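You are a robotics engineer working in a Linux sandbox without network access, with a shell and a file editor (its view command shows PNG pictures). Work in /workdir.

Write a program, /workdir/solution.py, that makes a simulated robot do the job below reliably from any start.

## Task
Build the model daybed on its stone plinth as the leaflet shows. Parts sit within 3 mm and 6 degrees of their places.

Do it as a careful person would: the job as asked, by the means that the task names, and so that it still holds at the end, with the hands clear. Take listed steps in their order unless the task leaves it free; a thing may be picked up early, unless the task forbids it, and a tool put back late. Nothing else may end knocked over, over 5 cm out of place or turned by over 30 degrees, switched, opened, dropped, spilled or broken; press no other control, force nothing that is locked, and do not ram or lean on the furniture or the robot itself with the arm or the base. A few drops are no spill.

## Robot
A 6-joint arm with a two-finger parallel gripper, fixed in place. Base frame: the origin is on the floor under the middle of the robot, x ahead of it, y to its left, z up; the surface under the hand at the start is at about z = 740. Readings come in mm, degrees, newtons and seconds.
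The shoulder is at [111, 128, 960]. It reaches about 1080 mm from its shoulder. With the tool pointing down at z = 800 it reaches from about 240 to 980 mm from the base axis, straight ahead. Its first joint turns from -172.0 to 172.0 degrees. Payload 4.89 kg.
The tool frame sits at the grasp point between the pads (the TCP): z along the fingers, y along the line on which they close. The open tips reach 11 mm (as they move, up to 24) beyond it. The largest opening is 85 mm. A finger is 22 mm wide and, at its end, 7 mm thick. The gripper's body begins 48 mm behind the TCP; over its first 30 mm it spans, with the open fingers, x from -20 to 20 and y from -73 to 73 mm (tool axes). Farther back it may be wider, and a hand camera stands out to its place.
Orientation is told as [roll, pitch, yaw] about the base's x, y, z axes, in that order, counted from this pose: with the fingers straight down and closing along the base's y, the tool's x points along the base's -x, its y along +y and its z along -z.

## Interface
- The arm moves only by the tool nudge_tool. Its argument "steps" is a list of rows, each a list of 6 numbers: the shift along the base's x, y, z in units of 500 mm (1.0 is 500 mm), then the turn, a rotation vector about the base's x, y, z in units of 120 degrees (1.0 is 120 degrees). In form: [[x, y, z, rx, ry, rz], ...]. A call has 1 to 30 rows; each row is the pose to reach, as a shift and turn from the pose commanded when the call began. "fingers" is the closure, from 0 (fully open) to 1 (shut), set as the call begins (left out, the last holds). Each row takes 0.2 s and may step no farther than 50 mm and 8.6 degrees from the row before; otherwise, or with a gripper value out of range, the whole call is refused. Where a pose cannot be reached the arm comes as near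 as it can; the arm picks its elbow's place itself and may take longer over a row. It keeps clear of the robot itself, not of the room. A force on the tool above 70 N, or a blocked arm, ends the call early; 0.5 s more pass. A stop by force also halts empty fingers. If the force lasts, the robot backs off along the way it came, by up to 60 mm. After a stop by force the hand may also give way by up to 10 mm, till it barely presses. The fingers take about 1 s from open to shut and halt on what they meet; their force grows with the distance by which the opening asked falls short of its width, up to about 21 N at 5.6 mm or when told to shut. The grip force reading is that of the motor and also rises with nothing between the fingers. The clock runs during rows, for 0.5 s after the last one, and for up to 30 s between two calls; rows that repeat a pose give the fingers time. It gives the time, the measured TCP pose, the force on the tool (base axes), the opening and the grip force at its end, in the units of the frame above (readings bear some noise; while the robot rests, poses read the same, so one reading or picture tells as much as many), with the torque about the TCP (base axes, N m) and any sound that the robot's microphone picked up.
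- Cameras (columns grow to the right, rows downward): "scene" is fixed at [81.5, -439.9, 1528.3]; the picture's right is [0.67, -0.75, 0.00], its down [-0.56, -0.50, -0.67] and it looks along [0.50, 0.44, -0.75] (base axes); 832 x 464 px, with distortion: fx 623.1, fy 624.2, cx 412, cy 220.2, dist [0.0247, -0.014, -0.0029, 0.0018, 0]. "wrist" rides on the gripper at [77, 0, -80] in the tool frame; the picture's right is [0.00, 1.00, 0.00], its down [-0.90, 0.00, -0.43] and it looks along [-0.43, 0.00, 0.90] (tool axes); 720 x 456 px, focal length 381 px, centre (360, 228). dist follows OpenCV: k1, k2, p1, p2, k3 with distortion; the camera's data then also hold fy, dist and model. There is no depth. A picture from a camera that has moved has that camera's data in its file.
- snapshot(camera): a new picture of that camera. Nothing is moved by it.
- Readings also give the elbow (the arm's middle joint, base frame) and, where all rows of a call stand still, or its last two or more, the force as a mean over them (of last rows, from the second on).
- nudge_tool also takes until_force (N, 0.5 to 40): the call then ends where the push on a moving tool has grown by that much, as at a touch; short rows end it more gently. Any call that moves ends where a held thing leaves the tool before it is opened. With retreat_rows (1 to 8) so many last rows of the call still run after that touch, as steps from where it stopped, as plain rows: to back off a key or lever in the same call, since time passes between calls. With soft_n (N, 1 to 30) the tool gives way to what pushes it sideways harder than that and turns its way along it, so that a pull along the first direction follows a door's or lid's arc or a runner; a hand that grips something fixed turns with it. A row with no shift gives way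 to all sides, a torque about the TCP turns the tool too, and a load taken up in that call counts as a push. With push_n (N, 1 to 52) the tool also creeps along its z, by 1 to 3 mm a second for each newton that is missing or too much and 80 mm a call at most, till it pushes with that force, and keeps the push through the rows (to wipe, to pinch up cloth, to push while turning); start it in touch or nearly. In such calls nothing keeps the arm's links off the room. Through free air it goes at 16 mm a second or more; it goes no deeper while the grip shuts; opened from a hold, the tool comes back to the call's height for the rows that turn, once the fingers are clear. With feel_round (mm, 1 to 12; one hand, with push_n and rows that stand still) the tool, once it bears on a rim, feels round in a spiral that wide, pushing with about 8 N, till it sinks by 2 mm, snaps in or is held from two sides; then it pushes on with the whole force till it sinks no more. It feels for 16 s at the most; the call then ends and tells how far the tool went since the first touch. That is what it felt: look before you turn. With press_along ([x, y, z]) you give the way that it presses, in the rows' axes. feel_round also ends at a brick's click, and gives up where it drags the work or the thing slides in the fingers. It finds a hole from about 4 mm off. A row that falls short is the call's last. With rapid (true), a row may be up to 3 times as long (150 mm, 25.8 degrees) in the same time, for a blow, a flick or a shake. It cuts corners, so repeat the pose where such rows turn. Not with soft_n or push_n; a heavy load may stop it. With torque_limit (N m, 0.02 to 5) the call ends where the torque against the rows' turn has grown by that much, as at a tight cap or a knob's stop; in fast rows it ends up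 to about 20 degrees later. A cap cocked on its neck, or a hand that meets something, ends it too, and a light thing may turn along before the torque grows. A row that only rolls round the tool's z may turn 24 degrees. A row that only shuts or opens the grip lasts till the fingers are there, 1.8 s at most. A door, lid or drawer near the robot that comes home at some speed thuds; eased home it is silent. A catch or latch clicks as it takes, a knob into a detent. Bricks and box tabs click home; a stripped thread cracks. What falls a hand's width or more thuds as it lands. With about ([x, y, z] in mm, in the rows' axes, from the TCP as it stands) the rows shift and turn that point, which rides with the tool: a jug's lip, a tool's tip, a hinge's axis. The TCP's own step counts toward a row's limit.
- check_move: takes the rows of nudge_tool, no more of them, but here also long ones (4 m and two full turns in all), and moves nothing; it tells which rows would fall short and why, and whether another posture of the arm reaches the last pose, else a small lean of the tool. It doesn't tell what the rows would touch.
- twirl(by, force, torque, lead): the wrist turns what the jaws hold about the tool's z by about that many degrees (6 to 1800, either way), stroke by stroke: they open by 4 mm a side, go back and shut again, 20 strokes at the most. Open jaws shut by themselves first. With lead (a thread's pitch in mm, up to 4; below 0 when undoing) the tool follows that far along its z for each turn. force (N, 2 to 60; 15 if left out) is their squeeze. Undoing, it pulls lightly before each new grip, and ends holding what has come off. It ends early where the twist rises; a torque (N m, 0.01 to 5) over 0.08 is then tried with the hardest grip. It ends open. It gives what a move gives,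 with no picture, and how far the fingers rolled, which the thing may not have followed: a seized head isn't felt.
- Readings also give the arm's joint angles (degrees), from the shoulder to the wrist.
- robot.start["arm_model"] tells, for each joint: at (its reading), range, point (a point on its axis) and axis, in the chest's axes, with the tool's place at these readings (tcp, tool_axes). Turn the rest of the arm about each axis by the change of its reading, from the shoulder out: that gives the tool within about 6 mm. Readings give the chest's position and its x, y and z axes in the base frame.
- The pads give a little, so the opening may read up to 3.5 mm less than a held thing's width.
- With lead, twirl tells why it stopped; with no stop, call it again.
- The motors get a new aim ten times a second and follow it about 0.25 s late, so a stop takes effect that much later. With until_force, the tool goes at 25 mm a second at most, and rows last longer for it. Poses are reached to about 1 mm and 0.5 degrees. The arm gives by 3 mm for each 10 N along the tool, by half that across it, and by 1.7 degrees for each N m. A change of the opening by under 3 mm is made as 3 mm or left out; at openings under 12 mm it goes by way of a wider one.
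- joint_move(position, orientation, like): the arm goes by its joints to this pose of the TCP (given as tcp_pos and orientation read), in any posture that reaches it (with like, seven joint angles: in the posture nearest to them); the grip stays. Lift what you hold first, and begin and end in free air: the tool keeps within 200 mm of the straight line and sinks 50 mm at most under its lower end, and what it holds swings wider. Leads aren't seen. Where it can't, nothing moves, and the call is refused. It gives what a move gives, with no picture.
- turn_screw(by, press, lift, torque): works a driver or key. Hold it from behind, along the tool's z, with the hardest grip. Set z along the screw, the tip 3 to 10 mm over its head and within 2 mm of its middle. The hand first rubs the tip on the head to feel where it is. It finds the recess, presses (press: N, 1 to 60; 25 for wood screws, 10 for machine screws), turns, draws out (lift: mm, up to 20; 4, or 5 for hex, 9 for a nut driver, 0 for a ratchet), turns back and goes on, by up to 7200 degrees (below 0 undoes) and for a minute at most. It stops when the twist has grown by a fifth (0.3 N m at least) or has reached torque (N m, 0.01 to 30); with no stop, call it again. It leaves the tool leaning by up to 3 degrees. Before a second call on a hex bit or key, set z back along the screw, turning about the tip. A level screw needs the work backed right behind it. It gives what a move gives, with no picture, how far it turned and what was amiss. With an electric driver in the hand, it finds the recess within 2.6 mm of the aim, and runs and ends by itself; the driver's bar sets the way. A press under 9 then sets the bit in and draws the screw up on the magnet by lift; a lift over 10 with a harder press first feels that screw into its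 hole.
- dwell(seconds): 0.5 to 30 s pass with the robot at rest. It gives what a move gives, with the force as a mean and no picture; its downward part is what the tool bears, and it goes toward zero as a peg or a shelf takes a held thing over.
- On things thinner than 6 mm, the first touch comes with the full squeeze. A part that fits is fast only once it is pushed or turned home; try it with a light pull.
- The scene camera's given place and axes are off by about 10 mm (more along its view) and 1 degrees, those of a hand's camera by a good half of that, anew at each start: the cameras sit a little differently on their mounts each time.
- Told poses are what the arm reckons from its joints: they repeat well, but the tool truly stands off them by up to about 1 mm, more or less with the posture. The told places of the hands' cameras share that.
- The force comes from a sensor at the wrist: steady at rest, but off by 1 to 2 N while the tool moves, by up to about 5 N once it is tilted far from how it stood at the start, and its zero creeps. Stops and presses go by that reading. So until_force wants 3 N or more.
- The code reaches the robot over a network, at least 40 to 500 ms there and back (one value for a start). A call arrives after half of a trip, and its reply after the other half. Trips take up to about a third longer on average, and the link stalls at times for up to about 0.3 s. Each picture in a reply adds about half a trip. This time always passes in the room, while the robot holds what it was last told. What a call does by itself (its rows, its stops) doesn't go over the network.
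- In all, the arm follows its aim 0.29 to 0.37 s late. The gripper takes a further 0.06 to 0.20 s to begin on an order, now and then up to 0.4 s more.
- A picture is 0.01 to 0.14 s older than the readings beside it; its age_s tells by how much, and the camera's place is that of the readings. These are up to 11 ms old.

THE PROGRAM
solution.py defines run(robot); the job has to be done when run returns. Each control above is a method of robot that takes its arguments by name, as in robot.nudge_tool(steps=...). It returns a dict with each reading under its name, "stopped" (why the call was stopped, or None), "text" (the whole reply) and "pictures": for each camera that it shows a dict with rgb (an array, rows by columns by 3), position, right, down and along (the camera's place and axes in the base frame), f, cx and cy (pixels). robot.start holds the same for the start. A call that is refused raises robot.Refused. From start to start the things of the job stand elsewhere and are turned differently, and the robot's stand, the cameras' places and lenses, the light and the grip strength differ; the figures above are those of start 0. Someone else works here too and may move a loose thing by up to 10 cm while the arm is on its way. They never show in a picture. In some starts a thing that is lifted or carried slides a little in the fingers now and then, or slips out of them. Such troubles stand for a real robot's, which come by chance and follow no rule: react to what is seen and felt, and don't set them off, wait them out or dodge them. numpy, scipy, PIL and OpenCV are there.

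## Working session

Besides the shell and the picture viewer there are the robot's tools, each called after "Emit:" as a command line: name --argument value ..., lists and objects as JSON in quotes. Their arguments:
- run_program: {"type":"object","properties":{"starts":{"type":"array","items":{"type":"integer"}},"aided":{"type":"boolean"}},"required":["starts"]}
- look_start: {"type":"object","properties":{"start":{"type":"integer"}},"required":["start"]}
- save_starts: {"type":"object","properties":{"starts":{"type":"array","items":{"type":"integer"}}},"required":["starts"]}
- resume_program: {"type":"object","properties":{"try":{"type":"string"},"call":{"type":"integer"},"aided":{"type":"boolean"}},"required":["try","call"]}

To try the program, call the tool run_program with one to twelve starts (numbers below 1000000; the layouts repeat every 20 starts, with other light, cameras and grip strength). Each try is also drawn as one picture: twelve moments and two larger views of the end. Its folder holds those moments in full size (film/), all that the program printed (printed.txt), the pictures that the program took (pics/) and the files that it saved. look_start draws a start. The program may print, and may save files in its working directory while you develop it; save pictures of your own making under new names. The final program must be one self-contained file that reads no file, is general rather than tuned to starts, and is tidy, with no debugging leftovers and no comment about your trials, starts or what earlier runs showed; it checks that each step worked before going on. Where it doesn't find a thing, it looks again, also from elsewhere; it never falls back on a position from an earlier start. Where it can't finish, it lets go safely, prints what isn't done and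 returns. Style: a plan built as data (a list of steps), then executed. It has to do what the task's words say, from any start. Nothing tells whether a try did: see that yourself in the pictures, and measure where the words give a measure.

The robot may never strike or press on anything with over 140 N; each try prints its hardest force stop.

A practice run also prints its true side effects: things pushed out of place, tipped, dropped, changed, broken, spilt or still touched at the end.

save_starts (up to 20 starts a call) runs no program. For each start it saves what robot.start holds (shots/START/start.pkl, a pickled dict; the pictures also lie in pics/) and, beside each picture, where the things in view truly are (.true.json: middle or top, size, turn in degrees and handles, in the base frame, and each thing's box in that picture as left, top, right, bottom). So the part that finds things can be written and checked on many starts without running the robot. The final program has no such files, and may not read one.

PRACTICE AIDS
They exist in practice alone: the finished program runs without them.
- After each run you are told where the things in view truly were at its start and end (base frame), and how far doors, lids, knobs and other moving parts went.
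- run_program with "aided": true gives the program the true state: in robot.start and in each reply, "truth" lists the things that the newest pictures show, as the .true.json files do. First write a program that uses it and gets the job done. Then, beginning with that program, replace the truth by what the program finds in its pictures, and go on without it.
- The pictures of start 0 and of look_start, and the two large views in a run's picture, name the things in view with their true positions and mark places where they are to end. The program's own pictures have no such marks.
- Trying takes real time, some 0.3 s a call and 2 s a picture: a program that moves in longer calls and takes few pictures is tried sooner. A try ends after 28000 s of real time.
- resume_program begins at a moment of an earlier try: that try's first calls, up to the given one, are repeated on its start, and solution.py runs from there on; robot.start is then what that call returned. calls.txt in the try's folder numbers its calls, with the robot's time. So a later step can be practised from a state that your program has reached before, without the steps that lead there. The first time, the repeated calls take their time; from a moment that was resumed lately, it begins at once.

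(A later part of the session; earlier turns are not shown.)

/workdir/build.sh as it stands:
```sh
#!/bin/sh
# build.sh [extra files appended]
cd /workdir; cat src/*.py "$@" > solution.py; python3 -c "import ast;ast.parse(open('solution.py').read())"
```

```bash
cd /workdir && cat src/k_hands.py src/l_job.py
```

```text
class Hands:
    """Takes things, puts them in and pushes them, checking each act."""

    def __init__(self, eyes):
        self.eyes, self.arm, self.room = eyes, eyes.arm, eyes.room
        self.move, self.source, self.clearness = None, None, 0.0
        self.hold, self.seen = None, None

    def rise(self, height, opening=None, way=Z):
        arm = self.arm
        start = shifted(arm.aim, min(height, 14) * way)
        return arm.follow(straight(arm.aim, start, 7) + straight(start, shifted(arm.aim, height * way), 30), opening)

    def trim(self, wanted):
        """Takes out what the joints' friction left of a move, arriving from above."""
        arm = self.arm
        aim = stepped(arm.aim, step_between(arm.pose, wanted))
        arm.follow(straight(arm.aim, shifted(aim, 3 * Z)) + [aim, aim])

    def lower(self, target, free, force=5.0):
        """Goes down to a pose, feeling its way for the last bit. Returns how far short it ends."""
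        arm, way = self.arm, way_out(target)
        above = shifted(target, min(free, (arm.pose - target)[:3, 3] @ way) * way)
        if apart(arm.pose, above)[0] > 1 and not arm.line(above, 25, rest=1):
            raise Moved('the hand was stopped on its way down', target[:3, 3])
        if np.linalg.norm(np.cross((above - arm.pose)[:3, 3], way)) > 0.9:
            self.trim(above)
        return self.press(target, force)

    def press(self, target, force):
        """Goes on down as far as a pose, or till it bears. Returns how far short that is, with the arm's give."""
        arm, way = self.arm, way_out(target)
        before = arm.force
        arm.line(shifted(arm.aim, (target - arm.pose)[:3, 3] @ way * way), 3.0, until_force=force)
        return (arm.pose - target)[:3, 3] @ way + GIVE * max((arm.force - before) @ way - 1.5, 0)

    def confirm(self, thing):
        """Checks from above that a thing is where it was believed to be, and refines its pose."""
        room, kind, views = self.room, thing.kind, [self.arm.look()]
        others = near_by(*thing.placed, room.solids(thing))
        T, score = refit(alone(kind.solid), [thing.pose] if kind.rail else kind.flips(thing.pose), views, SLIDING, others)
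        distance, angle = apart(T, thing.pose)
        log('    confirm', step_between(thing.pose, T)[:3], angle, score)  #DBG
        if score < room.least_likeness(thing):
            raise Moved(f'the {kind.name} is not where it was', thing.middle)
        thing.pose = T
        if distance > 3 or angle > 5:
            raise Trouble(f'the {kind.name} lies a little differently')

    def take(self, move):
        arm, thing, grip = self.arm, move.thing, move.grip
        way = way_out(thing.pose @ grip.tool)
        self.eyes.travel(shifted(thing.pose @ grip.tool, HOVER * way), move.take_gap)
        self.confirm(thing)
        target = thing.pose @ grip.tool
        tips = (carry(target, hand_skin(move.take_gap)) @ way).min()
        short = self.lower(target, (carry(thing.pose, thing.kind.solid.corners) @ way).max() - tips + 5)
        if short > 3:
            self.rise(HOVER, way=way)
            raise Moved(f'the fingers met something over the {thing.kind.name}', thing.middle)
        if arm.reply['stopped']:
            arm.line(shifted(arm.aim, 1.5 * way))
        arm.follow([arm.aim] * 2, 0)
        error = step_between(np.eye(4), inverse(arm.pose) @ target)
        log('    took', 'short', short, 'error', error[:3], 'gap', arm.gap, 'force', arm.force)  #DBG
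        self.move, self.source, thing.built = move, arm.pose, None
        self.hold = self.seen = stepped(np.eye(4), error * (1, 0, 1, 0, 1, 0)) @ inverse(grip.tool)
        self.check_hold()
        self.rise(HOVER)
        self.check_hold()
        self.clearness = 0.6
        self.clearness = self.sight_held(arm.look(), 0.0)

    def check_hold(self):
        arm, move = self.arm, self.move
        if not move.grip.holds(arm.gap):
            thing, self.move = move.thing, None
            thing.pose = arm.pose @ self.hold
            point = thing.middle
            log('  !lost', thing.kind.name, point, 'goal', move.goal[:3, 3], 'gap', arm.gap)  #DBG
            if np.linalg.norm((thing.pose - move.goal)[:2, 3]) < 15:
                thing.pose = move.goal
            else:
                self.room.things.remove(thing)
            if apart(arm.pose, self.source)[0] < 5:
                arm.follow([arm.aim] * 2, move.take_gap)
            self.rise(HOVER, move.take_gap, way_out(arm.pose))
            raise Moved(f'the {thing.kind.name} is not in the fingers', point)

    def sight_held(self, view, doubt=0.06):
        """Measures how the held thing sits between the pads.

        It may sink and tip there at any time. As the background can mislead, a change has to fit the
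        better the greater it is, and any other shift is only believed if it fits better by the `doubt`.
        Of a rail held by its faces, the pose `seen` goes into the `hold` only as far as it is clearly tipped.
        """
        thing, grip, kind = self.move.thing, self.move.grip, self.move.thing.kind
        thing.pose = view.tool @ self.hold
        if kind.soft or grip.edgy:
            return 0.0
        view, closing, doubt = view.crowded(), view.tool[:3, 1], doubt + kind.doubt
        level = unit(np.cross(closing, -Z))
        tips = pose(carry(view.tool, tip_reach(grip.width) * Z), np.array([level, closing, np.cross(level, closing)]).T)
        group = [(kind.solid, inverse(tips) @ view.tool @ self.seen)]
        others = near_by(BODY, view.tool, self.room.solids(thing), 60)
        axes = np.kron(np.eye(2), tips[:3, :3])
        sinking, shifting = (axes @ stiffness(*spread) @ axes.T for spread in (
            ((0.03, 0.03, 2), (0.02, 3, 0.02)), ((1.5, 0.5, 1.5), (0.4, 3, 0.4))))
        before = likeness(group, tips, [view], others)
        T, score = refit(group, [tips], [view], sinking, others)
        if score < self.clearness - 0.15:
            starts = [tips @ pose(sunk * Z, turn(Y, tipped)) for sunk in (0, 3, 7) for tipped in (0, -6, 6, -15, 15)]
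            T, score = refit(group, starts, [view], sinking, others)
        starts = [T @ pose(by * X) for by in ((0, -4, 4, -8, 8) if kind.solid.radius > 50 else (0,))]
        other, other_score = refit(group, starts, [view], shifting, others)
        if other_score > score + doubt:
            T, score = other, other_score
        log('    held', step_between(np.eye(4), inverse(tips) @ T) * (1, 1, 1, 57, 57, 57), before, score, other_score)  #DBG
        if score > max(before + doubt / 4 + 0.015 * max(sum(apart(tips, T)) - 2, 0), LIKELY):
            self.seen = inverse(view.tool) @ T @ group[0][1]
        if not kind.rail or grip.width > 10:
            self.hold = self.seen
        elif apart(self.hold, self.seen)[1] > 3:
            pivot = pose(tip_reach(grip.width) * Z)
            self.hold = pivot @ pose(R=(self.seen @ inverse(self.hold))[:3, :3]) @ inverse(pivot) @ self.hold
        thing.pose = view.tool @ self.hold
        return max(score, before)

    def carry_to(self, goal):
        """Brings the held thing to a pose."""
        try:
            self.eyes.travel(goal @ inverse(self.hold), load=(self.move.thing, self.hold))
        finally:
            self.check_hold()

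    def let_go(self, opening, height=HOVER):
        arm, thing = self.arm, self.move.thing
        thing.pose, self.move = arm.pose @ self.hold, None
        arm.follow([arm.aim] * 2, opening)
        self.rise(height, way=way_out(arm.pose))

    def set_down(self, goal, opening):
        """Stands the held thing on what is under this pose."""
        way = way_out(goal @ inverse(self.hold))
        self.carry_to(shifted(goal, HOVER * way))
        self.sight_held(self.arm.look())
        short = self.lower(shifted(goal @ inverse(self.hold), -2 * way), 20, force=4.0) - 2
        log('    set down', short, self.arm.force)  #DBG
        self.let_go(opening)

    def line_up(self, seat, height, tolerance):
        """Brings the held thing to a height over its seat, by what the camera shows of both."""
        arm, thing = self.arm, self.move.thing
        corners = thing.kind.solid.corners
        for _ in range(4):
            view = arm.look()
            thing.pose = view.tool @ self.hold
            if not thing.kind.rail:
                self.sight_held(view)
            if not self.eyes.sight_model([view], thing):
                raise Moved('the plinth is not where it was', None)
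            wanted = shifted(self.room.plinth @ seat, height * Z)
            miss = (carry(wanted, corners) - carry(arm.pose @ self.hold, corners))[corners[:, 2] < 18]
            log('    miss', np.abs(miss).max(0))  #DBG
            if np.linalg.norm(miss[:, :2], axis=1).max() < tolerance:
                break
            if apart(wanted @ inverse(self.hold), self.move.goal @ self.move.grip.tool)[1] > 20:
                raise Trouble(f'the {thing.kind.name} has turned too far in the fingers')
            self.trim(wanted @ inverse(self.hold))
            self.check_hold()

    def approach(self, step, seat):
        """Brings the held thing over its seat. A rail is first looked at beside the model, against the table."""
        room, thing = self.room, self.move.thing
        goal = room.plinth @ seat
        clear = -room.close_up(goal[:3, 3], thing).headroom([goal], thing.kind.solid.skin(3.0), 6)[0]
        high = max(clear + 14, step.depth + 14, 24)
        if thing.kind.rail:
            self.carry_to(shifted(goal, high * Z + 35 * np.sign(seat[:3, 3] @ seat[:3, 1]) * goal[:3, 1]))
            self.sight_held(self.arm.look())
        self.carry_to(shifted(goal, high * Z))
        self.line_up(seat, high, 2.0)

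    def try_seat(self, step, seat, beyond, nudge):
        """One go at lowering the held thing to a pose, or a little beyond it. Returns how far short it ends."""
        arm, room = self.arm, self.room
        low = max(step.depth + 4 + 3 * step.kind.rail - (seat[2, 3] - step.place[2]), 4)
        above = shifted(room.plinth @ seat, low * Z) @ inverse(self.hold)
        arm.line(above, 4.0, rest=1, until_force=6)
        self.check_hold()
        if arm.pose[2, 3] > above[2, 3] + 2:
            log('    in: blocked', arm.pose[2, 3] - above[2, 3])  #DBG
            return low + arm.pose[2, 3] - above[2, 3]
        self.line_up(seat, low, 0.6 if step.depth else 1.0)
        if nudge.any():
            arm.line(shifted(arm.aim, nudge))
        short = self.press(shifted(room.plinth @ seat @ inverse(self.hold), -beyond * Z), 9.0 if step.firm else 4.0) - beyond
        log('    in', 'short', short, 'force', arm.force, 'at', step_between(room.plinth @ seat, arm.pose @ self.hold) * (1, 1, 1, 57, 57, 57))  #DBG
        self.check_hold()
        return short

    def enter(self, step, seat, beyond):
        """Lowers the held thing to a pose in the plinth's frame, feeling for the way in if it must."""
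        for attempt in range(6 if step.depth else 2):
            short = self.try_seat(step, seat, beyond, (attempt > 1) * heading(90 * attempt))
            if short < step.slack:
                return short
            self.rise(max(step.depth + 8 - self.move.drop - short, 8))
            if not step.kind.rail:
                self.sight_held(self.arm.look())
            elif attempt % 2:
                self.approach(step, shifted(seat, -self.move.drop * Z))
        raise Moved(f'the {step.name} does not go in', self.move.goal[:3, 3])

    def slide(self, way):
        """Moves the held thing along till it meets something."""
        self.arm.line(shifted(self.arm.aim, way), 0.8, until_force=3.5)
        log('    slid', (inverse(self.room.plinth) @ self.arm.pose @ self.hold)[:3, 3], self.arm.force, bool(self.arm.reply['stopped']))  #DBG
        self.check_hold()

    def tuck_in(self, step, seat):
        """Dips the held pad's far end into the frame and up against it, so that the other end clears the rim.

        Returns that other end, in the pad's frame.
        """
        arm, half = self.arm, step.kind.solid.high[0]
        held_at = inverse(self.hold)[0, 3]
        lead = -np.copysign(1, held_at)
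        end = pose(lead * half * X)
        tipped = end @ pose(R=turn(Y, lead * np.degrees(4.8 / (half + abs(held_at))))) @ inverse(end)
        self.enter(step, shifted(seat @ pose((-2.5 * lead, 0, 1)) @ tipped, -step.aside * Y), 0.0)
        self.slide(4.5 * lead * (self.room.plinth @ seat)[:3, 0])
        if step.aside:
            arm.line(arm.aim @ self.hold @ inverse(tipped) @ inverse(self.hold), 2.0, rest=1, until_force=5)
            self.slide(1.6 * step.aside * self.room.plinth[:3, 1])
        return -lead * (half - 14) * X

    def put_in(self, step):
        """Lowers the held thing into its seat and lets go."""
        room, move = self.room, self.move
        thing, seat = move.thing, inverse(room.plinth) @ move.goal
        self.approach(step, seat)
        spot = np.zeros(3) if step.kind.rail else carry(inverse(self.hold), tip_reach(12) * Z)
        if step.tucked:
            spot = self.tuck_in(step, seat)
        elif self.enter(step, shifted(seat, move.drop * Z), 0.0 if move.drop else 3.0) < 1.5 and not step.kind.rail:
            spot = None
        unsure = spot is not None and step.depth
        self.let_go(move.leave_gap, 25 if unsure else HOVER)
        thing.pose, thing.built = room.plinth @ seat, step
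        if unsure and self.press_home(thing, carry(thing.pose, spot)) > 3:
            raise Moved(f'the {step.name} stands proud', thing.middle, thing)

    def press_home(self, thing, spot):
        """Presses on a part with the shut finger tips. Returns how much too high it stands there."""
        tool = shifted(self.arm.aim, spot - carry(self.arm.aim, tip_reach(12) * Z))
        top = around(spot, 6, 1.0).relief([thing.placed]).max()
        tool = shifted(tool, (top - carry(tool, hand_skin(0))[:, 2].min()) * Z)
        self.arm.line(shifted(tool, 20 * Z), rest=5, opening=0)
        short = self.lower(shifted(tool, -3 * Z), 12, force=7.0) - 3
        log('    pressed', short, self.arm.force)  #DBG
        self.rise(HOVER)
        return short

    def shove(self, thing, start, end, there):
        arm = self.arm
        offset = inverse(thing.pose) @ start
        self.eyes.travel(shifted(start, HOVER * Z), 70)
        way = (end - start)[:3, 3]
        if self.lower(thing.pose @ offset, 22, force=4.0) < 2.5:
            arm.line(shifted(arm.aim, way), 5.0, until_force=10)
            arm.line(shifted(arm.aim, -4 * unit(way)))
            thing.pose = there
        self.rise(HOVER)
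        self.eyes.look_again(thing.middle)


class Builder:
    """Works through the plan, and deals with what goes wrong."""

    def __init__(self, robot):
        self.arm = Arm(robot)
        self.eyes = Eyes(self.arm)
        self.hands, self.room, self.cleared = Hands(self.eyes), self.eyes.room, set()

    def persist(self, act, *arguments):
        """Repeats an act till it says that it is done."""
        trouble = None
        for _ in range(TRIES):
            try:
                if trouble:
                    self.recover(trouble)
                trouble = None
                if act(*arguments) is not False:
                    return
            except (Trouble, self.arm.robot.Refused, ValueError, LookupError) as caught:
                print('Trying again:', caught)
                if not isinstance(caught, Trouble): log('  !CRASH', __import__('traceback').format_exc())  #DBG
                trouble = caught
        raise Trouble(trouble or 'a part cannot be brought into a good position')

    def recover(self, trouble):
        self.put_back()
        if isinstance(trouble, Moved):
            if trouble.point is None:
                self.eyes.find_model()
            else:
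                self.eyes.look_again(trouble.point, trouble.suspect)

    def put_back(self):
        hands = self.hands
        if hands.move:
            hands.rise(30)
            hands.set_down(hands.source @ hands.hold, hands.move.take_gap)

    def mount(self, step):
        """One go at a step. False if it only made ready for the next go."""
        room, kin = self.room, self.arm.kin
        if not room.open_steps([step]):
            return True
        self.eyes.hunt(step.kind)
        goals, move = step.kind.twins(room.seat_of(step)), None
        inside = [thing for thing in room.loose() if near_by(step.kind.solid, goals[0], [thing.placed], 1)]
        for thing in inside:
            if thing.kind is step.kind and room.in_place(step, thing.pose):
                thing.built = step
                return True
        if len(inside) > sum(thing.kind is step.kind for thing in inside[:1]) and self.park(self.parkings(inside)):
            return False
        things = room.loose(step.kind)
        things = [thing for thing in things if thing in inside] or list(filter(room.on_plinth, things)) or things
        if not things:
            raise Trouble(f'no {step.name} is to be seen')
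        if not step.depth and room.in_place(step, things[0].pose, 6):
            goals = [shifted(goal, (goal - things[0].pose)[:3, 3] * (0.5, 0.5, 0)) for goal in goals]
        for thing in things:
            move = plan_move(kin, room, thing, goals, step.drops, limit=move.cost if move else np.inf) or move
        log('STEP', step.name, step.place, move and describe(move))  #DBG
        if (move is None or move.cost > 1.5 + 0.4 * move.drop) and self.shove_clear(step, things, goals, move):
            return False
        if move is None:
            if not self.park(self.remedies(step, things, goals)):
                raise Moved(f'there is no way to take the {step.name}', things[0].middle)
            return False
        self.hands.take(move)
        self.hands.put_in(step)
        self.inspect(move.thing)
        return bool(move.thing.built)

    def shove_clear(self, step, things, goals, move):
        """Pushes a part into the clear, if it can then be taken much better."""
        room, kin = self.room, self.arm.kin
        for thing in [move.thing] if move else things:
            shove = plan_shove(kin, room, thing)
            if shove and plan_move(kin, room, Thing(thing.kind, shove[2]), goals, step.drops, [thing],
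                                   move.cost - 1 if move else np.inf):
                log('  shove')  #DBG
                self.hands.shove(thing, *shove)
                return True
        return False

    def parkings(self, things):
        """Moves that put one of some things aside, the better first."""
        for planner in (plan_parking, plan_rescue):
            moves = [planner(self.arm.kin, self.room, thing) for thing in things]
            yield from sorted(filter(None, moves), key=lambda move: move.cost)

    def remedies(self, step, things, goals):
        """Moves that might help a step on: one of its own parts laid better, or another put out of the way."""
        room, kin, later = self.room, self.arm.kin, PLAN[PLAN.index(step) + 1:]
        places = [thing.placed for thing in things] + [(step.kind.solid, goals[0])]
        others = [other for other in room.things if other not in things and other.built in (None, *later)
                  and near_by(*other.placed, places, 70)]
        ideal = [Thing(step.kind, T) for T in room.free_places(things[0], np.eye(3), 2)[::5]]
        if any(plan_move(kin, room, thing, goals, step.drops, things) for thing in ideal):
            yield from self.parkings(things)
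        yield from self.parkings([other for other in others
                                  if any(plan_move(kin, room, thing, goals, step.drops, [other]) for thing in things)])
        yield from self.parkings([other for other in others if any(
            plan_parking(kin, room, thing, [other]) and not plan_parking(kin, room, thing) for thing in things)])
        for other in sorted(others, key=lambda other: -later.index(other.built) if other.built else -len(later)):
            if (step, other) not in self.cleared:
                self.cleared.add((step, other))
                yield from self.parkings([other])

    def park(self, moves):
        """Does the first of some moves that put a thing aside. False if there is none."""
        move = next(moves, None)
        if move:
            log('  park', move.thing.kind.name, describe(move))  #DBG
            self.hands.take(move)
            self.hands.set_down(shifted(move.goal, move.drop * Z), move.leave_gap)
            self.eyes.look_again(move.thing.middle)
        return bool(move)

    def inspect(self, thing):
        """Checks that a part that was let go lies in its place; in doubt it is looked at from all sides."""
        room, group, views = self.room, alone(thing.kind.solid), [self.arm.look()]
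        self.eyes.sight_model(views)
        others = near_by(*thing.placed, room.solids(thing))
        T, score = refit(group, [thing.pose], views, SEATED, others)
        log('    inspect', step_between(thing.pose, T) * (1, 1, 1, 57, 57, 57), likeness(group, thing.pose, views, others), score)  #DBG
        if score < (FAINT if thing.kind.rail else LIKELY) or not room.in_place(thing.built, T):
            self.eyes.look_again(thing.middle, thing)
        elif score > SURE:
            thing.pose = T

    def advance(self):
        """Does the first step that is open; with none left, looks the model over. True if all is well."""
        steps = self.room.open_steps(PLAN)
        if steps:
            self.persist(self.mount, steps[0])
            return False
        self.persist(self.eyes.look_again, self.room.plinth[:3, 3])
        return not self.room.open_steps(PLAN)

    def build(self):
        try:
            for act in (self.eyes.find_plinth, self.eyes.find_bench, self.eyes.survey):
                self.persist(act)
            if not any(self.advance() for _ in range(len(PLAN) + TRIES)):
                raise Trouble('parts keep leaving their places')
        except Trouble as trouble:
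            print(f'Giving up: {trouble}. Not put in:', ', '.join(step.name for step in self.room.open_steps(PLAN)))
            self.put_back()
        self.hands.rise(HOVER)


def run(robot):
    Builder(robot).build()
```

```bash
cd /workdir && ./build.sh w/dbg.py && cat w/dbg.py && cat w/lg.sh
```

```text
import pickle, time  #DBG
np.set_printoptions(precision=2, suppress=True, linewidth=200)
_LOG = open('log.txt', 'w')
_T = [0.0, 0]
def _fmt(a):
    if isinstance(a, (float, np.floating)): return '%.2f' % a
    if isinstance(a, tuple): return '(' + ' '.join(map(_fmt, a)) + ')'
    return str(a)
def log(*a):
    _LOG.write('%6.1f #%03d ' % tuple(_T) + ' '.join(map(_fmt, a)) + '\n'); _LOG.flush()
def describe(m):
    a, b = m.thing.pose @ m.grip.tool, m.goal @ m.grip.tool
    tip = m.grip.tool[:3, 3] + tip_reach(m.grip.width) * m.grip.tool[:3, 2]
    return f"from {m.thing.middle.round()} cost {m.cost:.1f} w{m.grip.width:.0f} tip{tip.round().astype(int).tolist()} tilt {slope(-a[:3,2]):.0f}/{slope(-b[:3,2]):.0f} gaps {m.take_gap}/{m.leave_gap} drop {m.drop}"
_read, _look, _print = Arm.read, Arm.look, print
_STATE = open('state.pkl', 'wb')
_B = []
def _r(self, reply):
    _T[0] = reply['t']; _read(self, reply)
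    if reply.get('stopped') and 'grown' not in reply['stopped'] and 'touch' not in reply['stopped']: log('  !stopped', reply['stopped'][:150])
    if reply.get('sound') : log('  !sound', reply['sound'])
def _l(self):
    v = _look(self); _T[1] += 1
    b = _B[0]; room = b.room
    pickle.dump(dict(n=_T[1], t=_T[0], told=v.told, gap=v.gap, seat=self.camera.seat, tint=self.camera.tint, pose=self.pose, plinth=room.plinth, bench=room.bench,
                     things=[(t.kind.name, t.pose, PLAN.index(t.built) if t.built else None) for t in room.things],
                     held=b.hands.move and (b.hands.move.thing.kind.name, b.hands.hold, b.hands.move.grip.width, b.hands.move.goal)), _STATE); _STATE.flush()
    return v
Arm.read, Arm.look = _r, _l
def print(*a):
    log('PRINT', *a); _print(*a)
def run(robot):
    _B.append(Builder(robot)); _B[0].build(); log('END cpu', time.process_time())
_TRUTH = []
_ainit = Arm.__init__
def _ai(self, robot):
    class Spy:
        def __getattr__(s, name): return getattr(robot, name)
        def snapshot(s, **k):
            r = robot.snapshot(**k); t = r.get('truth')
            if t: _TRUTH.append(t['things'] if isinstance(t, dict) else t)
            return r
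    _ainit(self, Spy())
Arm.__init__ = _ai
_stock = Eyes.take_stock
def _ts(self, views, grid, suspect=None):
    t0 = time.process_time(); _stock(self, views, grid, suspect)
    if time.process_time() - t0 > 15: log('  slow stock', time.process_time() - t0)
    seen = {tuple(t['centre']): t for L in _TRUTH[-len(views):] for t in L if 'centre' in t and 'plinth' not in t['name']}
    for c, t in seen.items():
        mine = [th for th in self.room.things if th.kind.name.split()[-1] in t['name'] and (th.kind.name.split()[0] in t['name'] or 'table' in t['name'])]
        th = min(mine, key=lambda th: np.linalg.norm(th.middle - c), default=None)
        if th is None or np.linalg.norm(th.middle - c) > 3 or abs(slope(th.pose[:3, 2]) - t['tilt']) > 8:
            log('  TRUTH', t['name'], np.array(c), t['yaw'], 'tilt', t['tilt'], 'mine', th and (th.middle.round(), round(slope(th.pose[:3, 2]))))
Eyes.take_stock = _ts
#!/bin/sh
# lg.sh run from to pattern
awk -v a=${2:-0} -v b=${3:-99999} '$1>=a && $1<=b' runs/$1/log.txt | grep -v 'changed by as much' | grep -E "${4:-.}" | sed 's/  */ /g; s/\[ /[/g; s/^ //' | cut -c1-${5:-140}
```

Emit:
run_program --starts '[71,73,74,77,78,79]'

```text
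start 71: the program ran to its end; ended at 894 s after 448 calls; force stops 0; side effects: none; picture: runs/029_start71/film.png
truly, at the start (base frame, mm): stone plinth middle [663.0, 35.0, 748.0], turned 17.0 degrees; model leg middle [865.0, -126.0, 770.0], turned -71.0 degrees; model leg middle [812.0, -227.0, 770.0], turned -146.0 degrees; model leg middle [994.0, -231.0, 770.0], turned -110.0 degrees; model leg middle [541.0, -136.0, 770.0], turned -103.0 degrees; short apron middle [872.0, -299.0, 751.0], turned -149.0 degrees; long apron middle [850.0, 33.0, 756.0], turned -90.0 degrees; short apron middle [1069.0, -280.0, 751.0], turned 8.0 degrees; long apron middle [900.0, 33.0, 756.0], turned -90.0 degrees; seat frame middle [751.0, 256.0, 746.0], turned -6.0 degrees; yellow model pad middle [720.0, 366.0, 746.0], turned 0.0 degrees; red model pad middle [668.0, 428.0, 746.0], turned -1.0 degrees; model backrest middle [955.0, 33.0, 764.0], turned -90.0 degrees; model armrest middle [705.0, -216.0, 760.0], turned 0.0 degrees; model armrest middle [705.0, -262.0, 760.0], turned 0.0 degrees; model bolster middle [597.0, -193.0, 747.0], turned 3.0 degrees
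truly, at the end (base frame, mm): stone plinth middle [663.0, 35.0, 748.0], turned 17.0 degrees; model leg middle [551.0, 48.0, 776.0], turned 107.0 degrees; model leg middle [577.0, -38.0, 776.0], turned 17.0 degrees; model leg middle [776.0, 22.0, 776.0], turned 17.0 degrees; short apron middle [564.0, 5.0, 785.0], turned 107.0 degrees; long apron middle [651.0, 78.0, 785.0], turned 17.0 degrees; long apron middle [676.0, -8.0, 785.0], turned 17.0 degrees; seat frame middle [664.0, 36.0, 802.0], turned 17.0 degrees; yellow model pad middle [670.0, 17.0, 810.0], turned 17.0 degrees; red model pad middle [658.0, 54.0, 810.0], turned 17.0 degrees; model backrest middle [650.0, 81.0, 820.0], turned -163.0 degrees; model armrest middle [564.0, 0.0, 816.0], turned 107.0 degrees; model armrest middle [767.0, 62.0, 816.0], turned 107.0 degrees; model bolster middle [582.0, 11.0, 823.0], turned 17.0 degrees; model cushion middle [713.0, 51.0, 823.0], turned 107.0 degrees; model bolster middle [746.0, 60.0, 823.0], turned -163.0 degrees

start 73: the program ran to its end; ended at 905 s after 489 calls; force stops 0; side effects: none; picture: runs/029_start73/film.png
truly, at the start (base frame, mm): stone plinth middle [441.0, -386.0, 748.0], turned -2.0 degrees; model leg middle [373.0, -817.0, 770.0], turned 132.0 degrees; model leg middle [467.0, -715.0, 749.0], turned -146.0 degrees; model leg middle [175.0, -543.0, 770.0], turned 13.0 degrees; model leg middle [253.0, -450.0, 770.0], turned -70.0 degrees; short apron middle [347.0, -735.0, 751.0], turned -141.0 degrees; long apron middle [589.0, -542.0, 756.0], turned -135.0 degrees; short apron middle [511.0, -783.0, 761.0], turned -135.0 degrees; long apron middle [624.0, -578.0, 756.0], turned -135.0 degrees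; seat frame middle [690.0, -324.0, 746.0], turned -41.0 degrees; yellow model pad middle [737.0, -217.0, 746.0], turned -47.0 degrees; red model pad middle [855.0, -249.0, 746.0], turned -48.0 degrees; model backrest middle [663.0, -617.0, 764.0], turned -135.0 degrees; model armrest middle [310.0, -616.0, 760.0], turned -45.0 degrees; model armrest middle [278.0, -648.0, 760.0], turned -45.0 degrees; model bolster middle [537.0, -886.0, 747.0], turned -162.0 degrees
truly, at the end (base frame, mm): stone plinth middle [441.0, -386.0, 748.0], turned -2.0 degrees; model leg middle [335.0, -427.0, 776.0], turned -92.0 degrees; model leg middle [546.0, -345.0, 776.0], turned -92.0 degrees; model leg middle [339.0, -337.0, 776.0], turned 88.0 degrees; short apron middle [337.0, -383.0, 785.0], turned 88.0 degrees; seat frame middle [441.0, -387.0, 802.0], turned -2.0 degrees; yellow model pad middle [441.0, -406.0, 810.0], turned -2.0 degrees; red model pad middle [441.0, -369.0, 810.0], turned -2.0 degrees; model backrest middle [442.0, -340.0, 820.0], turned -2.0 degrees; model armrest middle [547.0, -396.0, 816.0], turned 89.0 degrees; model armrest middle [335.0, -388.0, 816.0], turned 88.0 degrees; model bolster middle [527.0, -390.0, 823.0], turned 178.0 degrees; model cushion middle [492.0, -388.0, 823.0], turned -92.0 degrees; model bolster middle [355.0, -384.0, 823.0], turned 178.0 degrees; model cushion middle [390.0, -385.0, 823.0], turned -3.0 degrees; model table middle [441.0, -387.0, 828.0], turned -2.0 degrees

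start 74: the program ran to its end; ended at 815 s after 478 calls; force stops 0; side effects: none; picture: runs/029_start74/film.png
truly, at the start (base frame, mm): stone plinth middle [633.0, 52.0, 748.0], turned -90.0 degrees; model leg middle [926.0, -234.0, 770.0], turned 118.0 degrees; model leg middle [650.0, -109.0, 770.0], turned 4.0 degrees; model leg middle [417.0, -38.0, 770.0], turned 29.0 degrees; model leg middle [694.0, -333.0, 770.0], turned 172.0 degrees; short apron middle [815.0, -192.0, 761.0], turned -90.0 degrees; long apron middle [836.0, 273.0, 751.0], turned -106.0 degrees; short apron middle [912.0, -284.0, 751.0], turned -165.0 degrees; long apron middle [800.0, 33.0, 756.0], turned -90.0 degrees; seat frame middle [644.0, 258.0, 746.0], turned 0.0 degrees; yellow model pad middle [661.0, 374.0, 746.0], turned -1.0 degrees; red model pad middle [612.0, 438.0, 746.0], turned 3.0 degrees; model backrest middle [855.0, 33.0, 764.0], turned -90.0 degrees; model armrest middle [605.0, -216.0, 760.0], turned 0.0 degrees; model armrest middle [605.0, -262.0, 760.0], turned 0.0 degrees; model bolster middle [702.0, -233.0, 747.0], turned -131.0 degrees
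truly, at the end (base frame, mm): stone plinth middle [633.0, 52.0, 748.0], turned -90.0 degrees; model leg middle [679.0, -52.0, 776.0], turned -179.0 degrees; model leg middle [588.0, 156.0, 776.0], turned 0.0 degrees; model leg middle [589.0, -52.0, 776.0], turned -90.0 degrees; short apron middle [634.0, -53.0, 785.0], turned -180.0 degrees; seat frame middle [633.0, 52.0, 802.0], turned -90.0 degrees; yellow model pad middle [614.0, 52.0, 810.0], turned 90.0 degrees; red model pad middle [651.0, 51.0, 810.0], turned -90.0 degrees; model backrest middle [680.0, 52.0, 820.0], turned 91.0 degrees; model armrest middle [629.0, -54.0, 816.0], turned 1.0 degrees; model armrest middle [628.0, 158.0, 816.0], turned 1.0 degrees; model bolster middle [634.0, -34.0, 823.0], turned -90.0 degrees; model cushion middle [633.0, 3.0, 823.0], turned -89.0 degrees; model bolster middle [633.0, 137.0, 823.0], turned -90.0 degrees; model cushion middle [634.0, 102.0, 823.0], turned 89.0 degrees; model table middle [633.0, 51.0, 828.0], turned -90.0 degrees

start 77: the program ran to its end; ended at 771 s after 443 calls; force stops 0; side effects: none; picture: runs/029_start77/film.png
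truly, at the start (base frame, mm): stone plinth middle [733.0, 27.0, 748.0], turned -88.0 degrees; model leg middle [868.0, -151.0, 770.0], turned 19.0 degrees; model leg middle [599.0, 65.0, 770.0], turned 21.0 degrees; model leg middle [819.0, -256.0, 770.0], turned -97.0 degrees; model leg middle [801.0, -208.0, 770.0], turned 77.0 degrees; short apron middle [807.0, -323.0, 751.0], turned -38.0 degrees; long apron middle [850.0, 33.0, 756.0], turned -90.0 degrees; short apron middle [930.0, -319.0, 751.0], turned 127.0 degrees; long apron middle [900.0, 33.0, 756.0], turned -90.0 degrees; seat frame middle [715.0, 249.0, 746.0], turned -7.0 degrees; yellow model pad middle [742.0, 367.0, 746.0], turned -179.0 degrees; red model pad middle [694.0, 439.0, 746.0], turned 7.0 degrees; model backrest middle [955.0, 33.0, 764.0], turned -90.0 degrees; model armrest middle [705.0, -216.0, 760.0], turned 0.0 degrees; model armrest middle [705.0, -262.0, 760.0], turned 0.0 degrees; model bolster middle [614.0, -48.0, 747.0], turned -177.0 degrees
truly, at the end (base frame, mm): stone plinth middle [733.0, 27.0, 748.0], turned -88.0 degrees; model leg middle [781.0, -76.0, 776.0], turned -88.0 degrees; model leg middle [691.0, -78.0, 776.0], turned -88.0 degrees; model leg middle [684.0, 130.0, 776.0], turned -88.0 degrees; long apron middle [687.0, 26.0, 785.0], turned 92.0 degrees; short apron middle [736.0, -77.0, 785.0], turned -179.0 degrees; seat frame middle [733.0, 27.0, 802.0], turned -88.0 degrees; yellow model pad middle [713.0, 26.0, 810.0], turned 92.0 degrees; red model pad middle [751.0, 28.0, 810.0], turned 92.0 degrees; model backrest middle [780.0, 29.0, 820.0], turned 92.0 degrees; model armrest middle [731.0, -79.0, 816.0], turned 2.0 degrees; model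 armrest middle [725.0, 133.0, 816.0], turned 2.0 degrees; model bolster middle [735.0, -59.0, 823.0], turned 91.0 degrees; model cushion middle [731.0, 76.0, 823.0], turned -177.0 degrees; model bolster middle [730.0, 113.0, 823.0], turned 92.0 degrees; model cushion middle [734.0, -22.0, 823.0], turned 92.0 degrees

start 78: the program ran to its end; ended at 1011 s after 478 calls; force stops 0; side effects: none; picture: runs/029_start78/film.png
truly, at the start (base frame, mm): stone plinth middle [467.0, -364.0, 748.0], turned -64.0 degrees; model leg middle [312.0, -587.0, 764.0], turned -35.0 degrees; model leg middle [494.0, -801.0, 773.0], turned -30.0 degrees; model leg middle [297.0, -733.0, 770.0], turned 55.0 degrees; model leg middle [249.0, -503.0, 770.0], turned 32.0 degrees; short apron middle [476.0, -747.0, 761.0], turned -135.0 degrees; long apron middle [589.0, -542.0, 756.0], turned -135.0 degrees; short apron middle [183.0, -736.0, 751.0], turned -33.0 degrees; long apron middle [624.0, -578.0, 756.0], turned -135.0 degrees; seat frame middle [684.0, -320.0, 746.0], turned -43.0 degrees; yellow model pad middle [738.0, -217.0, 746.0], turned -46.0 degrees; red model pad middle [801.0, -178.0, 746.0], turned -43.0 degrees; model backrest middle [663.0, -617.0, 764.0], turned -135.0 degrees; model armrest middle [310.0, -616.0, 760.0], turned -45.0 degrees; model armrest middle [278.0, -648.0, 760.0], turned -45.0 degrees; model bolster middle [353.0, -803.0, 747.0], turned 72.0 degrees
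truly, at the end (base frame, mm): stone plinth middle [467.0, -365.0, 748.0], turned -64.0 degrees; model leg middle [471.0, -478.0, 776.0], turned -154.0 degrees; model leg middle [381.0, -291.0, 776.0], turned -154.0 degrees; short apron middle [421.0, -272.0, 785.0], turned -154.0 degrees; long apron middle [426.0, -385.0, 785.0], turned -64.0 degrees; seat frame middle [466.0, -365.0, 802.0], turned -64.0 degrees; yellow model pad middle [449.0, -374.0, 810.0], turned -64.0 degrees; red model pad middle [484.0, -357.0, 810.0], turned -64.0 degrees; model backrest middle [509.0, -345.0, 820.0], turned -64.0 degrees; model armrest middle [508.0, -462.0, 816.0], turned 26.0 degrees; model armrest middle [416.0, -272.0, 816.0], turned 26.0 degrees; model bolster middle [505.0, -442.0, 823.0], turned -64.0 degrees; model cushion middle [444.0, -321.0, 823.0], turned 116.0 degrees; model bolster middle [428.0, -288.0, 823.0], turned 116.0 degrees; model cushion middle [488.0, -411.0, 823.0], turned -64.0 degrees; model table middle [466.0, -365.0, 828.0], turned -64.0 degrees

start 79: the program ran to its end; ended at 894 s after 506 calls; force stops 0; side effects: none; picture: runs/029_start79/film.png
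truly, at the start (base frame, mm): stone plinth middle [628.0, 35.0, 748.0], turned -90.0 degrees; model leg middle [524.0, 99.0, 770.0], turned 155.0 degrees; model leg middle [684.0, -232.0, 770.0], turned -123.0 degrees; model leg middle [508.0, -297.0, 770.0], turned 20.0 degrees; model leg middle [512.0, -83.0, 770.0], turned -43.0 degrees; short apron middle [682.0, -345.0, 751.0], turned -6.0 degrees; long apron middle [750.0, 33.0, 756.0], turned -90.0 degrees; short apron middle [865.0, -192.0, 761.0], turned -90.0 degrees; long apron middle [800.0, 33.0, 756.0], turned -90.0 degrees; seat frame middle [555.0, 302.0, 746.0], turned 176.0 degrees; yellow model pad middle [797.0, 284.0, 746.0], turned 116.0 degrees; red model pad middle [610.0, 428.0, 746.0], turned 11.0 degrees; model backrest middle [855.0, 33.0, 764.0], turned -90.0 degrees; model armrest middle [605.0, -216.0, 760.0], turned 0.0 degrees; model armrest middle [605.0, -262.0, 760.0], turned 0.0 degrees; model bolster middle [881.0, -324.0, 747.0], turned -112.0 degrees
truly, at the end (base frame, mm): stone plinth middle [628.0, 35.0, 748.0], turned -90.0 degrees; model leg middle [584.0, -69.0, 776.0], turned -90.0 degrees; model leg middle [674.0, -68.0, 776.0], turned 91.0 degrees; model leg middle [583.0, 139.0, 776.0], turned 180.0 degrees; short apron middle [629.0, -69.0, 785.0], turned 0.0 degrees; seat frame middle [628.0, 35.0, 802.0], turned -90.0 degrees; yellow model pad middle [609.0, 36.0, 810.0], turned -90.0 degrees; red model pad middle [647.0, 35.0, 810.0], turned -90.0 degrees; model backrest middle [675.0, 35.0, 820.0], turned 90.0 degrees; model armrest middle [623.0, 141.0, 816.0], turned 0.0 degrees; model armrest middle [624.0, -71.0, 816.0], turned 0.0 degrees; model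 bolster middle [630.0, -51.0, 823.0], turned -90.0 degrees; model cushion middle [628.0, 85.0, 823.0], turned 90.0 degrees; model bolster middle [628.0, 122.0, 823.0], turned -90.0 degrees; model cushion middle [628.0, -16.0, 823.0], turned -1.0 degrees; model table middle [628.0, 35.0, 828.0], turned -90.0 degrees
Trying again: the cushion is not in the fingers
Trying again: there is no way to take the cushion
```

```bash
cd /workdir && for s in 71 73 74 77 78 79; do echo == $s; w/lg.sh 029_start$s 0 9999 '!|PRINT|park|shove|END' 150; done
```

```text
== 71
894.2 #156 END cpu 131.92
== 73
213.5 #045 park leg from [467. -716. 749.] cost 0.2 w18 tip[4, 0, 19] tilt 0/0 gaps 36/30 drop 0
253.4 #052 park leg from [614. -61. 749.] cost 5.4 w18 tip[0, 0, 24] tilt 40/50 gaps 36/30 drop 0
597.8 #108 park bolster from [538. -887. 747.] cost 5.3 w16 tip[36, 0, 9] tilt 20/20 gaps 23/28 drop 0
905.2 #162 END cpu 134.51
== 74
429.3 #090 shove
814.6 #165 END cpu 119.53
== 77
432.6 #083 shove
771.2 #146 END cpu 108.57
== 78
517.0 #088 shove
754.4 #121 park cushion from [404. -899. 747.] cost 2.7 w36 tip[10, 0, 5] tilt 10/10 gaps 54/48 drop 0
1010.3 #162 END cpu 141.73
== 79
611.3 #122 park cushion from [958. -234. 747.] cost 2.4 w41 tip[-4, 4, 7] tilt 10/10 gaps 59/53 drop 0
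634.6 #124 !stopped stopped in row 27: the held thing left the tool; the commanded pose is now the measured one
634.6 #124 !short 55.75 22.33 tion: [-0.1, -0.1, 959.9]
634.6 #124 !travel [110.2 -84.81 39.62 0.14 -0.11 0.97] [0.4 -0.6 0.1] t: 634.6
634.6 #124 !lost cushion [691.32 179.98 844.66] goal [564. 264. 740.] gap 0.00
636.4 #124 PRINT Trying again: the cushion is not in the fingers
647.3 #128 PRINT Trying again: there is no way to take the cushion
678.1 #132 park cushion from [729. 122. 758.] cost 0.9 w41 tip[2, -2, 8] tilt 0/0 gaps 53/53 drop 0
894.4 #172 END cpu 142.14
```

View /workdir/runs/029_start79/film.png

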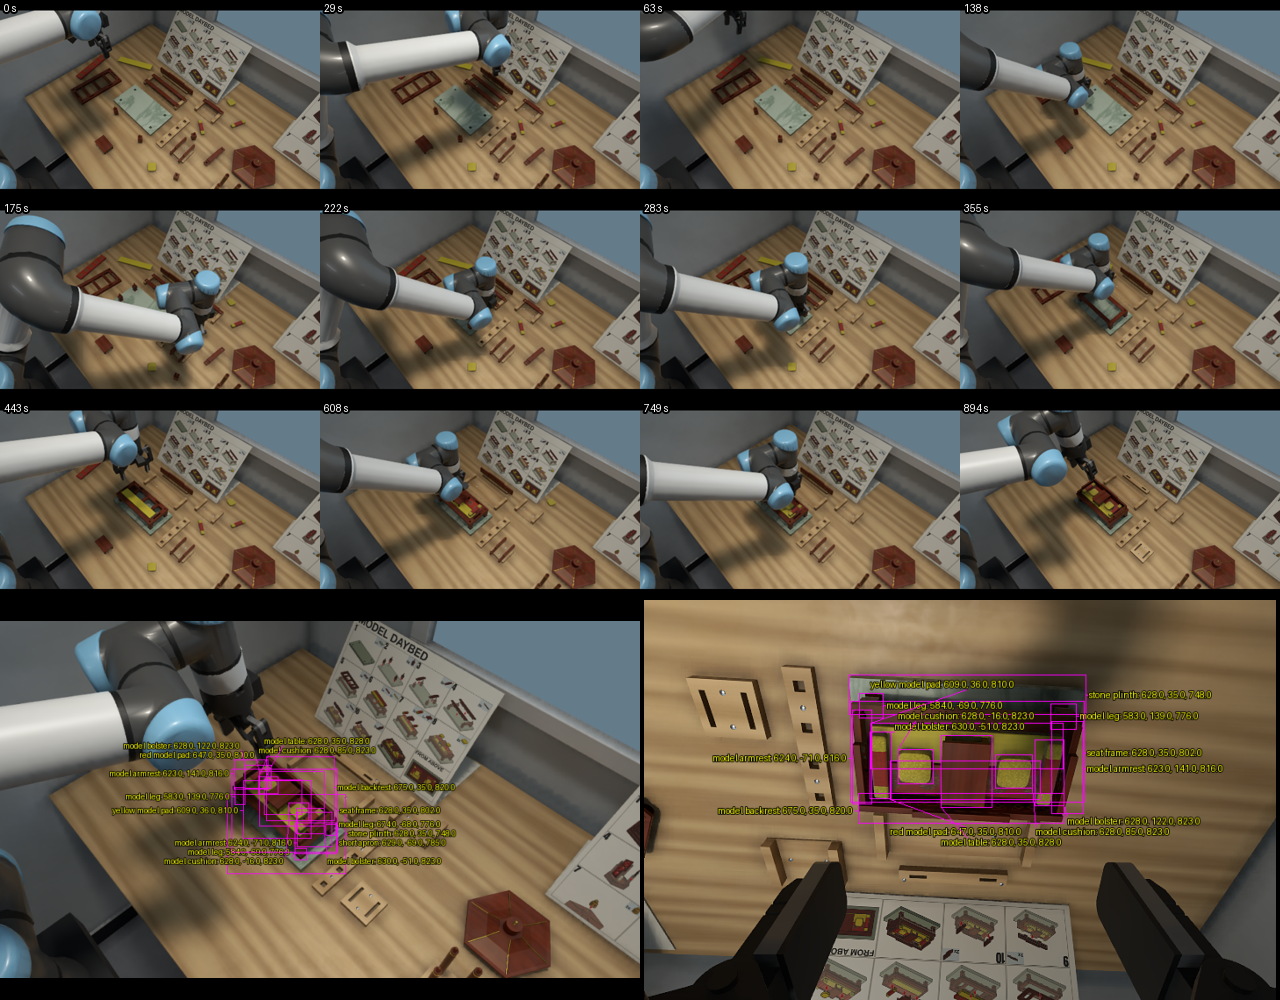

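```bash
cd /workdir && ls runs/029_start79 runs/029_start79/film | head -40; cat runs/029_start79/printed.txt; head -5 runs/029_start79/calls.txt; du -sh runs; df -h /workdir | tail -1; ls w
```

```text
runs/029_start79:
calls.txt
film
film.png
log.txt
pics
printed.txt
solution.py
state.pkl

runs/029_start79/film:
00_0s.png
01_29s.png
02_63s.png
03_138s.png
04_175s.png
05_222s.png
06_283s.png
07_355s.png
08_443s.png
09_608s.png
10_749s.png
11_894s.png
Trying again: the cushion is not in the fingers
Trying again: there is no way to take the cushion
1 1.9 s nudge_tool
2 2.0 s snapshot
3 3.5 s nudge_tool
4 3.7 s snapshot
5 7.8 s nudge_tool
5.0G	runs
/dev/vda        252G  6.5G   75G   8% /
a.png
all.txt
b.png
base.py
c.png
c1.py
cal0.py
chaos.py
d.png
dbg.py
det.py
dev.py
e1.py
e2.py
e3.py
e4.py
exp_head.py
frameT.pkl
geo.py
lg.sh
m0.png
m1.png
m2.png
m3.png
m4.png
mc.py
mc0.txt
mc1.txt
mcv.py
mont.py
pl.py
res.py
rv.py
src_v1
src_v2
src_v3
sub.py
t.py
t1.py
t10.py
t11.py
t12.py
t13.py
t14.py
t15.py
t16.py
t17.py
t18.py
t19.py
t2.py
t20.py
t21.py
t22.py
t23.py
t24.py
t25.py
t26.py
t26.txt
t26a.txt
t26b.txt
t27.py
t3.py
t4.py
t5.py
t6.py
t7.py
t8.py
t9.py
```

```bash
cd /workdir && w/lg.sh 029_start79 590 720 '.' 170
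```

```text
590.1 #117 model [0.06 -0.15 -0.07] 0.03 0.89
590.1 #117 check low table [627.86 35.39 827.66] [0.66 -0.64 -1.48 0. 0. 0.08] 0.57
590.1 #117 seated 0.51 [0.66 -0.64 -1.48 0. 0. 0.08]
590.1 #117 check bolster [627.98 121.39 822.91] [-0.17 0.68 -0.14 0. -0. -0.22] 0.69
590.1 #117 seated 0.57 [-0.17 0.68 -0.14 0. -0. -0.22]
590.1 #117 check bolster [627.74 -50.61 822.92] [1.74 -0.01 -0.25 -0. 0. -0.2 ] 0.70
590.1 #117 seated 0.44 [1.74 -0.01 -0.25 -0. 0. -0.2 ]
590.1 #117 check cushion [627.93 85.39 822.31] [2.04 -0.93 -1.24 -0. -0. -0.33] 0.75
590.1 #117 seated 0.39 [2.04 -0.93 -1.24 -0. -0. -0.33]
590.1 #117 missing []
590.1 #117 STEP cushion (-50 0 76) from [630. 84. 821.] cost 0.1 w36 tip[0, 0, 3] tilt 0/0 gaps 54/48 drop 0.0
595.5 #118 confirm [-0.21 -0.24 0.1 ] 0.00 0.52
600.6 #118 took short 0.22 error [-0.31 0.55 0.32] gap 35.30 force [0.39 -0.22 0.07]
603.7 #120 model [-0.33 -0.11 0.09] 0.00 1.05
603.7 #120 miss [0.73 0.27 0.4 ]
606.3 #121 model [0.07 0.09 0.02] 0.03 1.07
606.3 #121 miss [0.63 0.15 0.59]
608.1 #121 in short -1.10 force [0.9 -0.6 3. ] at [0.28 -0.07 -1.46 -0.1 0.11 -0.09]
611.3 #122 model [-0.2 -0.21 0.01] 0.02 1.03
611.3 #122 inspect [0.64 -0.61 0.25 -0.01 -0.07 -2.1 ] 0.43 0.56
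611.3 #122 STEP cushion (50 0 76) None
611.3 #122 park cushion from [958. -234. 747.] cost 2.4 w41 tip[-4, 4, 7] tilt 10/10 gaps 59/53 drop 0
621.3 #123 confirm [0.07 -0.16 -0.1 ] 1.21 0.56
626.3 #123 took short -0.29 error [0.61 0.06 -0.48] gap 42.80 force [-0.08 -0.31 0.73]
634.6 #124 !stopped stopped in row 27: the held thing left the tool; the commanded pose is now the measured one
634.6 #124 !short 55.75 22.33 tion: [-0.1, -0.1, 959.9]
634.6 #124 !travel [110.2 -84.81 39.62 0.14 -0.11 0.97] [0.4 -0.6 0.1] t: 634.6
634.6 #124 !lost cushion [691.32 179.98 844.66] goal [564. 264. 740.] gap 0.00
636.4 #124 PRINT Trying again: the cushion is not in the fingers
647.3 #128 model [-0. 0.57 -0.18] 0.02 0.89
647.3 #128 check backrest [856.47 31.81 762.7 ] [-1.01 0.05 1.25 -0. 0. 0.23] 1.01
647.3 #128 combed cushion [649.29 77.73 802.14] -180 tilt 5 0.60
647.3 #128 check low table [627.39 35.73 827.6 ] [-0.43 -0.49 -0.92 0. -0. 0.09] 0.58
647.3 #128 seated 0.54 [-0.43 -0.49 -0.92 0. -0. 0.09]
647.3 #128 check bolster [627.55 121.73 822.85] [-0.38 0.88 -0.34 -0. 0. -0.28] 0.62
647.3 #128 seated 0.45 [-0.38 0.88 -0.34 -0. 0. -0.28]
647.3 #128 check cushion [626.46 86.19 822.25] [0.61 -0.18 -1.71 -0. -0. -0.08] 0.47
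647.3 #128 seated 0.37 [-0.41 0.29 -1.71 -0. -0. -0.08]
647.3 #128 missing []
647.3 #128 STEP cushion (50 0 76) None
647.3 #128 PRINT Trying again: there is no way to take the cushion
678.1 #132 model [0.47 -0.38 0.03] 0.03 0.86
678.1 #132 check backrest [855.46 31.86 763.96] [0.24 0.13 0.34 -0. 0. -0.22] 1.05
678.1 #132 check cushion [649.29 77.73 802.14] [-1.26 -0.5 -0.21 0. -0. -1.35] -0.32
678.1 #132 found cushion [729.16 122.04 757.74] 82 tilt 0 0.54
678.1 #132 check low table [627.86 35.35 827.63] [0.27 -0.38 -1.23 0. 0. -0.33] 0.61
678.1 #132 seated 0.57 [0.27 -0.38 -1.23 0. 0. -0.33]
678.1 #132 check bolster [627.97 121.35 822.87] [-0.15 0.72 0.17 0. -0. -0.4 ] 0.68
678.1 #132 seated 0.55 [-0.15 0.72 0.17 0. -0. -0.4 ]
678.1 #132 check bolster [629.49 -50.66 822.63] [-0.04 0.1 0.29 -0. 0. -0. ] 0.69
678.1 #132 seated 0.46 [1.7 0.09 0.04 -0. 0. -0.2 ]
678.1 #132 check cushion [626.9 85.81 822.28] [0.88 -0.11 -1.36 0. -0. 0.29] 0.75
678.1 #132 seated 0.69 [-0.14 0.35 -1.36 0. -0. 0.29]
678.1 #132 missing []
678.1 #132 STEP cushion (50 0 76) None
678.1 #132 park cushion from [729. 122. 758.] cost 0.9 w41 tip[2, -2, 8] tilt 0/0 gaps 53/53 drop 0
689.4 #133 confirm [-0.53 0.34 -0.07] 2.27 0.41
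694.2 #133 took short 0.46 error [-0.28 0.36 0.45] gap 37.60 force [0.11 -0.18 -0.03]
702.5 #135 set down 10.32 [0.1 -0.3 1.1]
```

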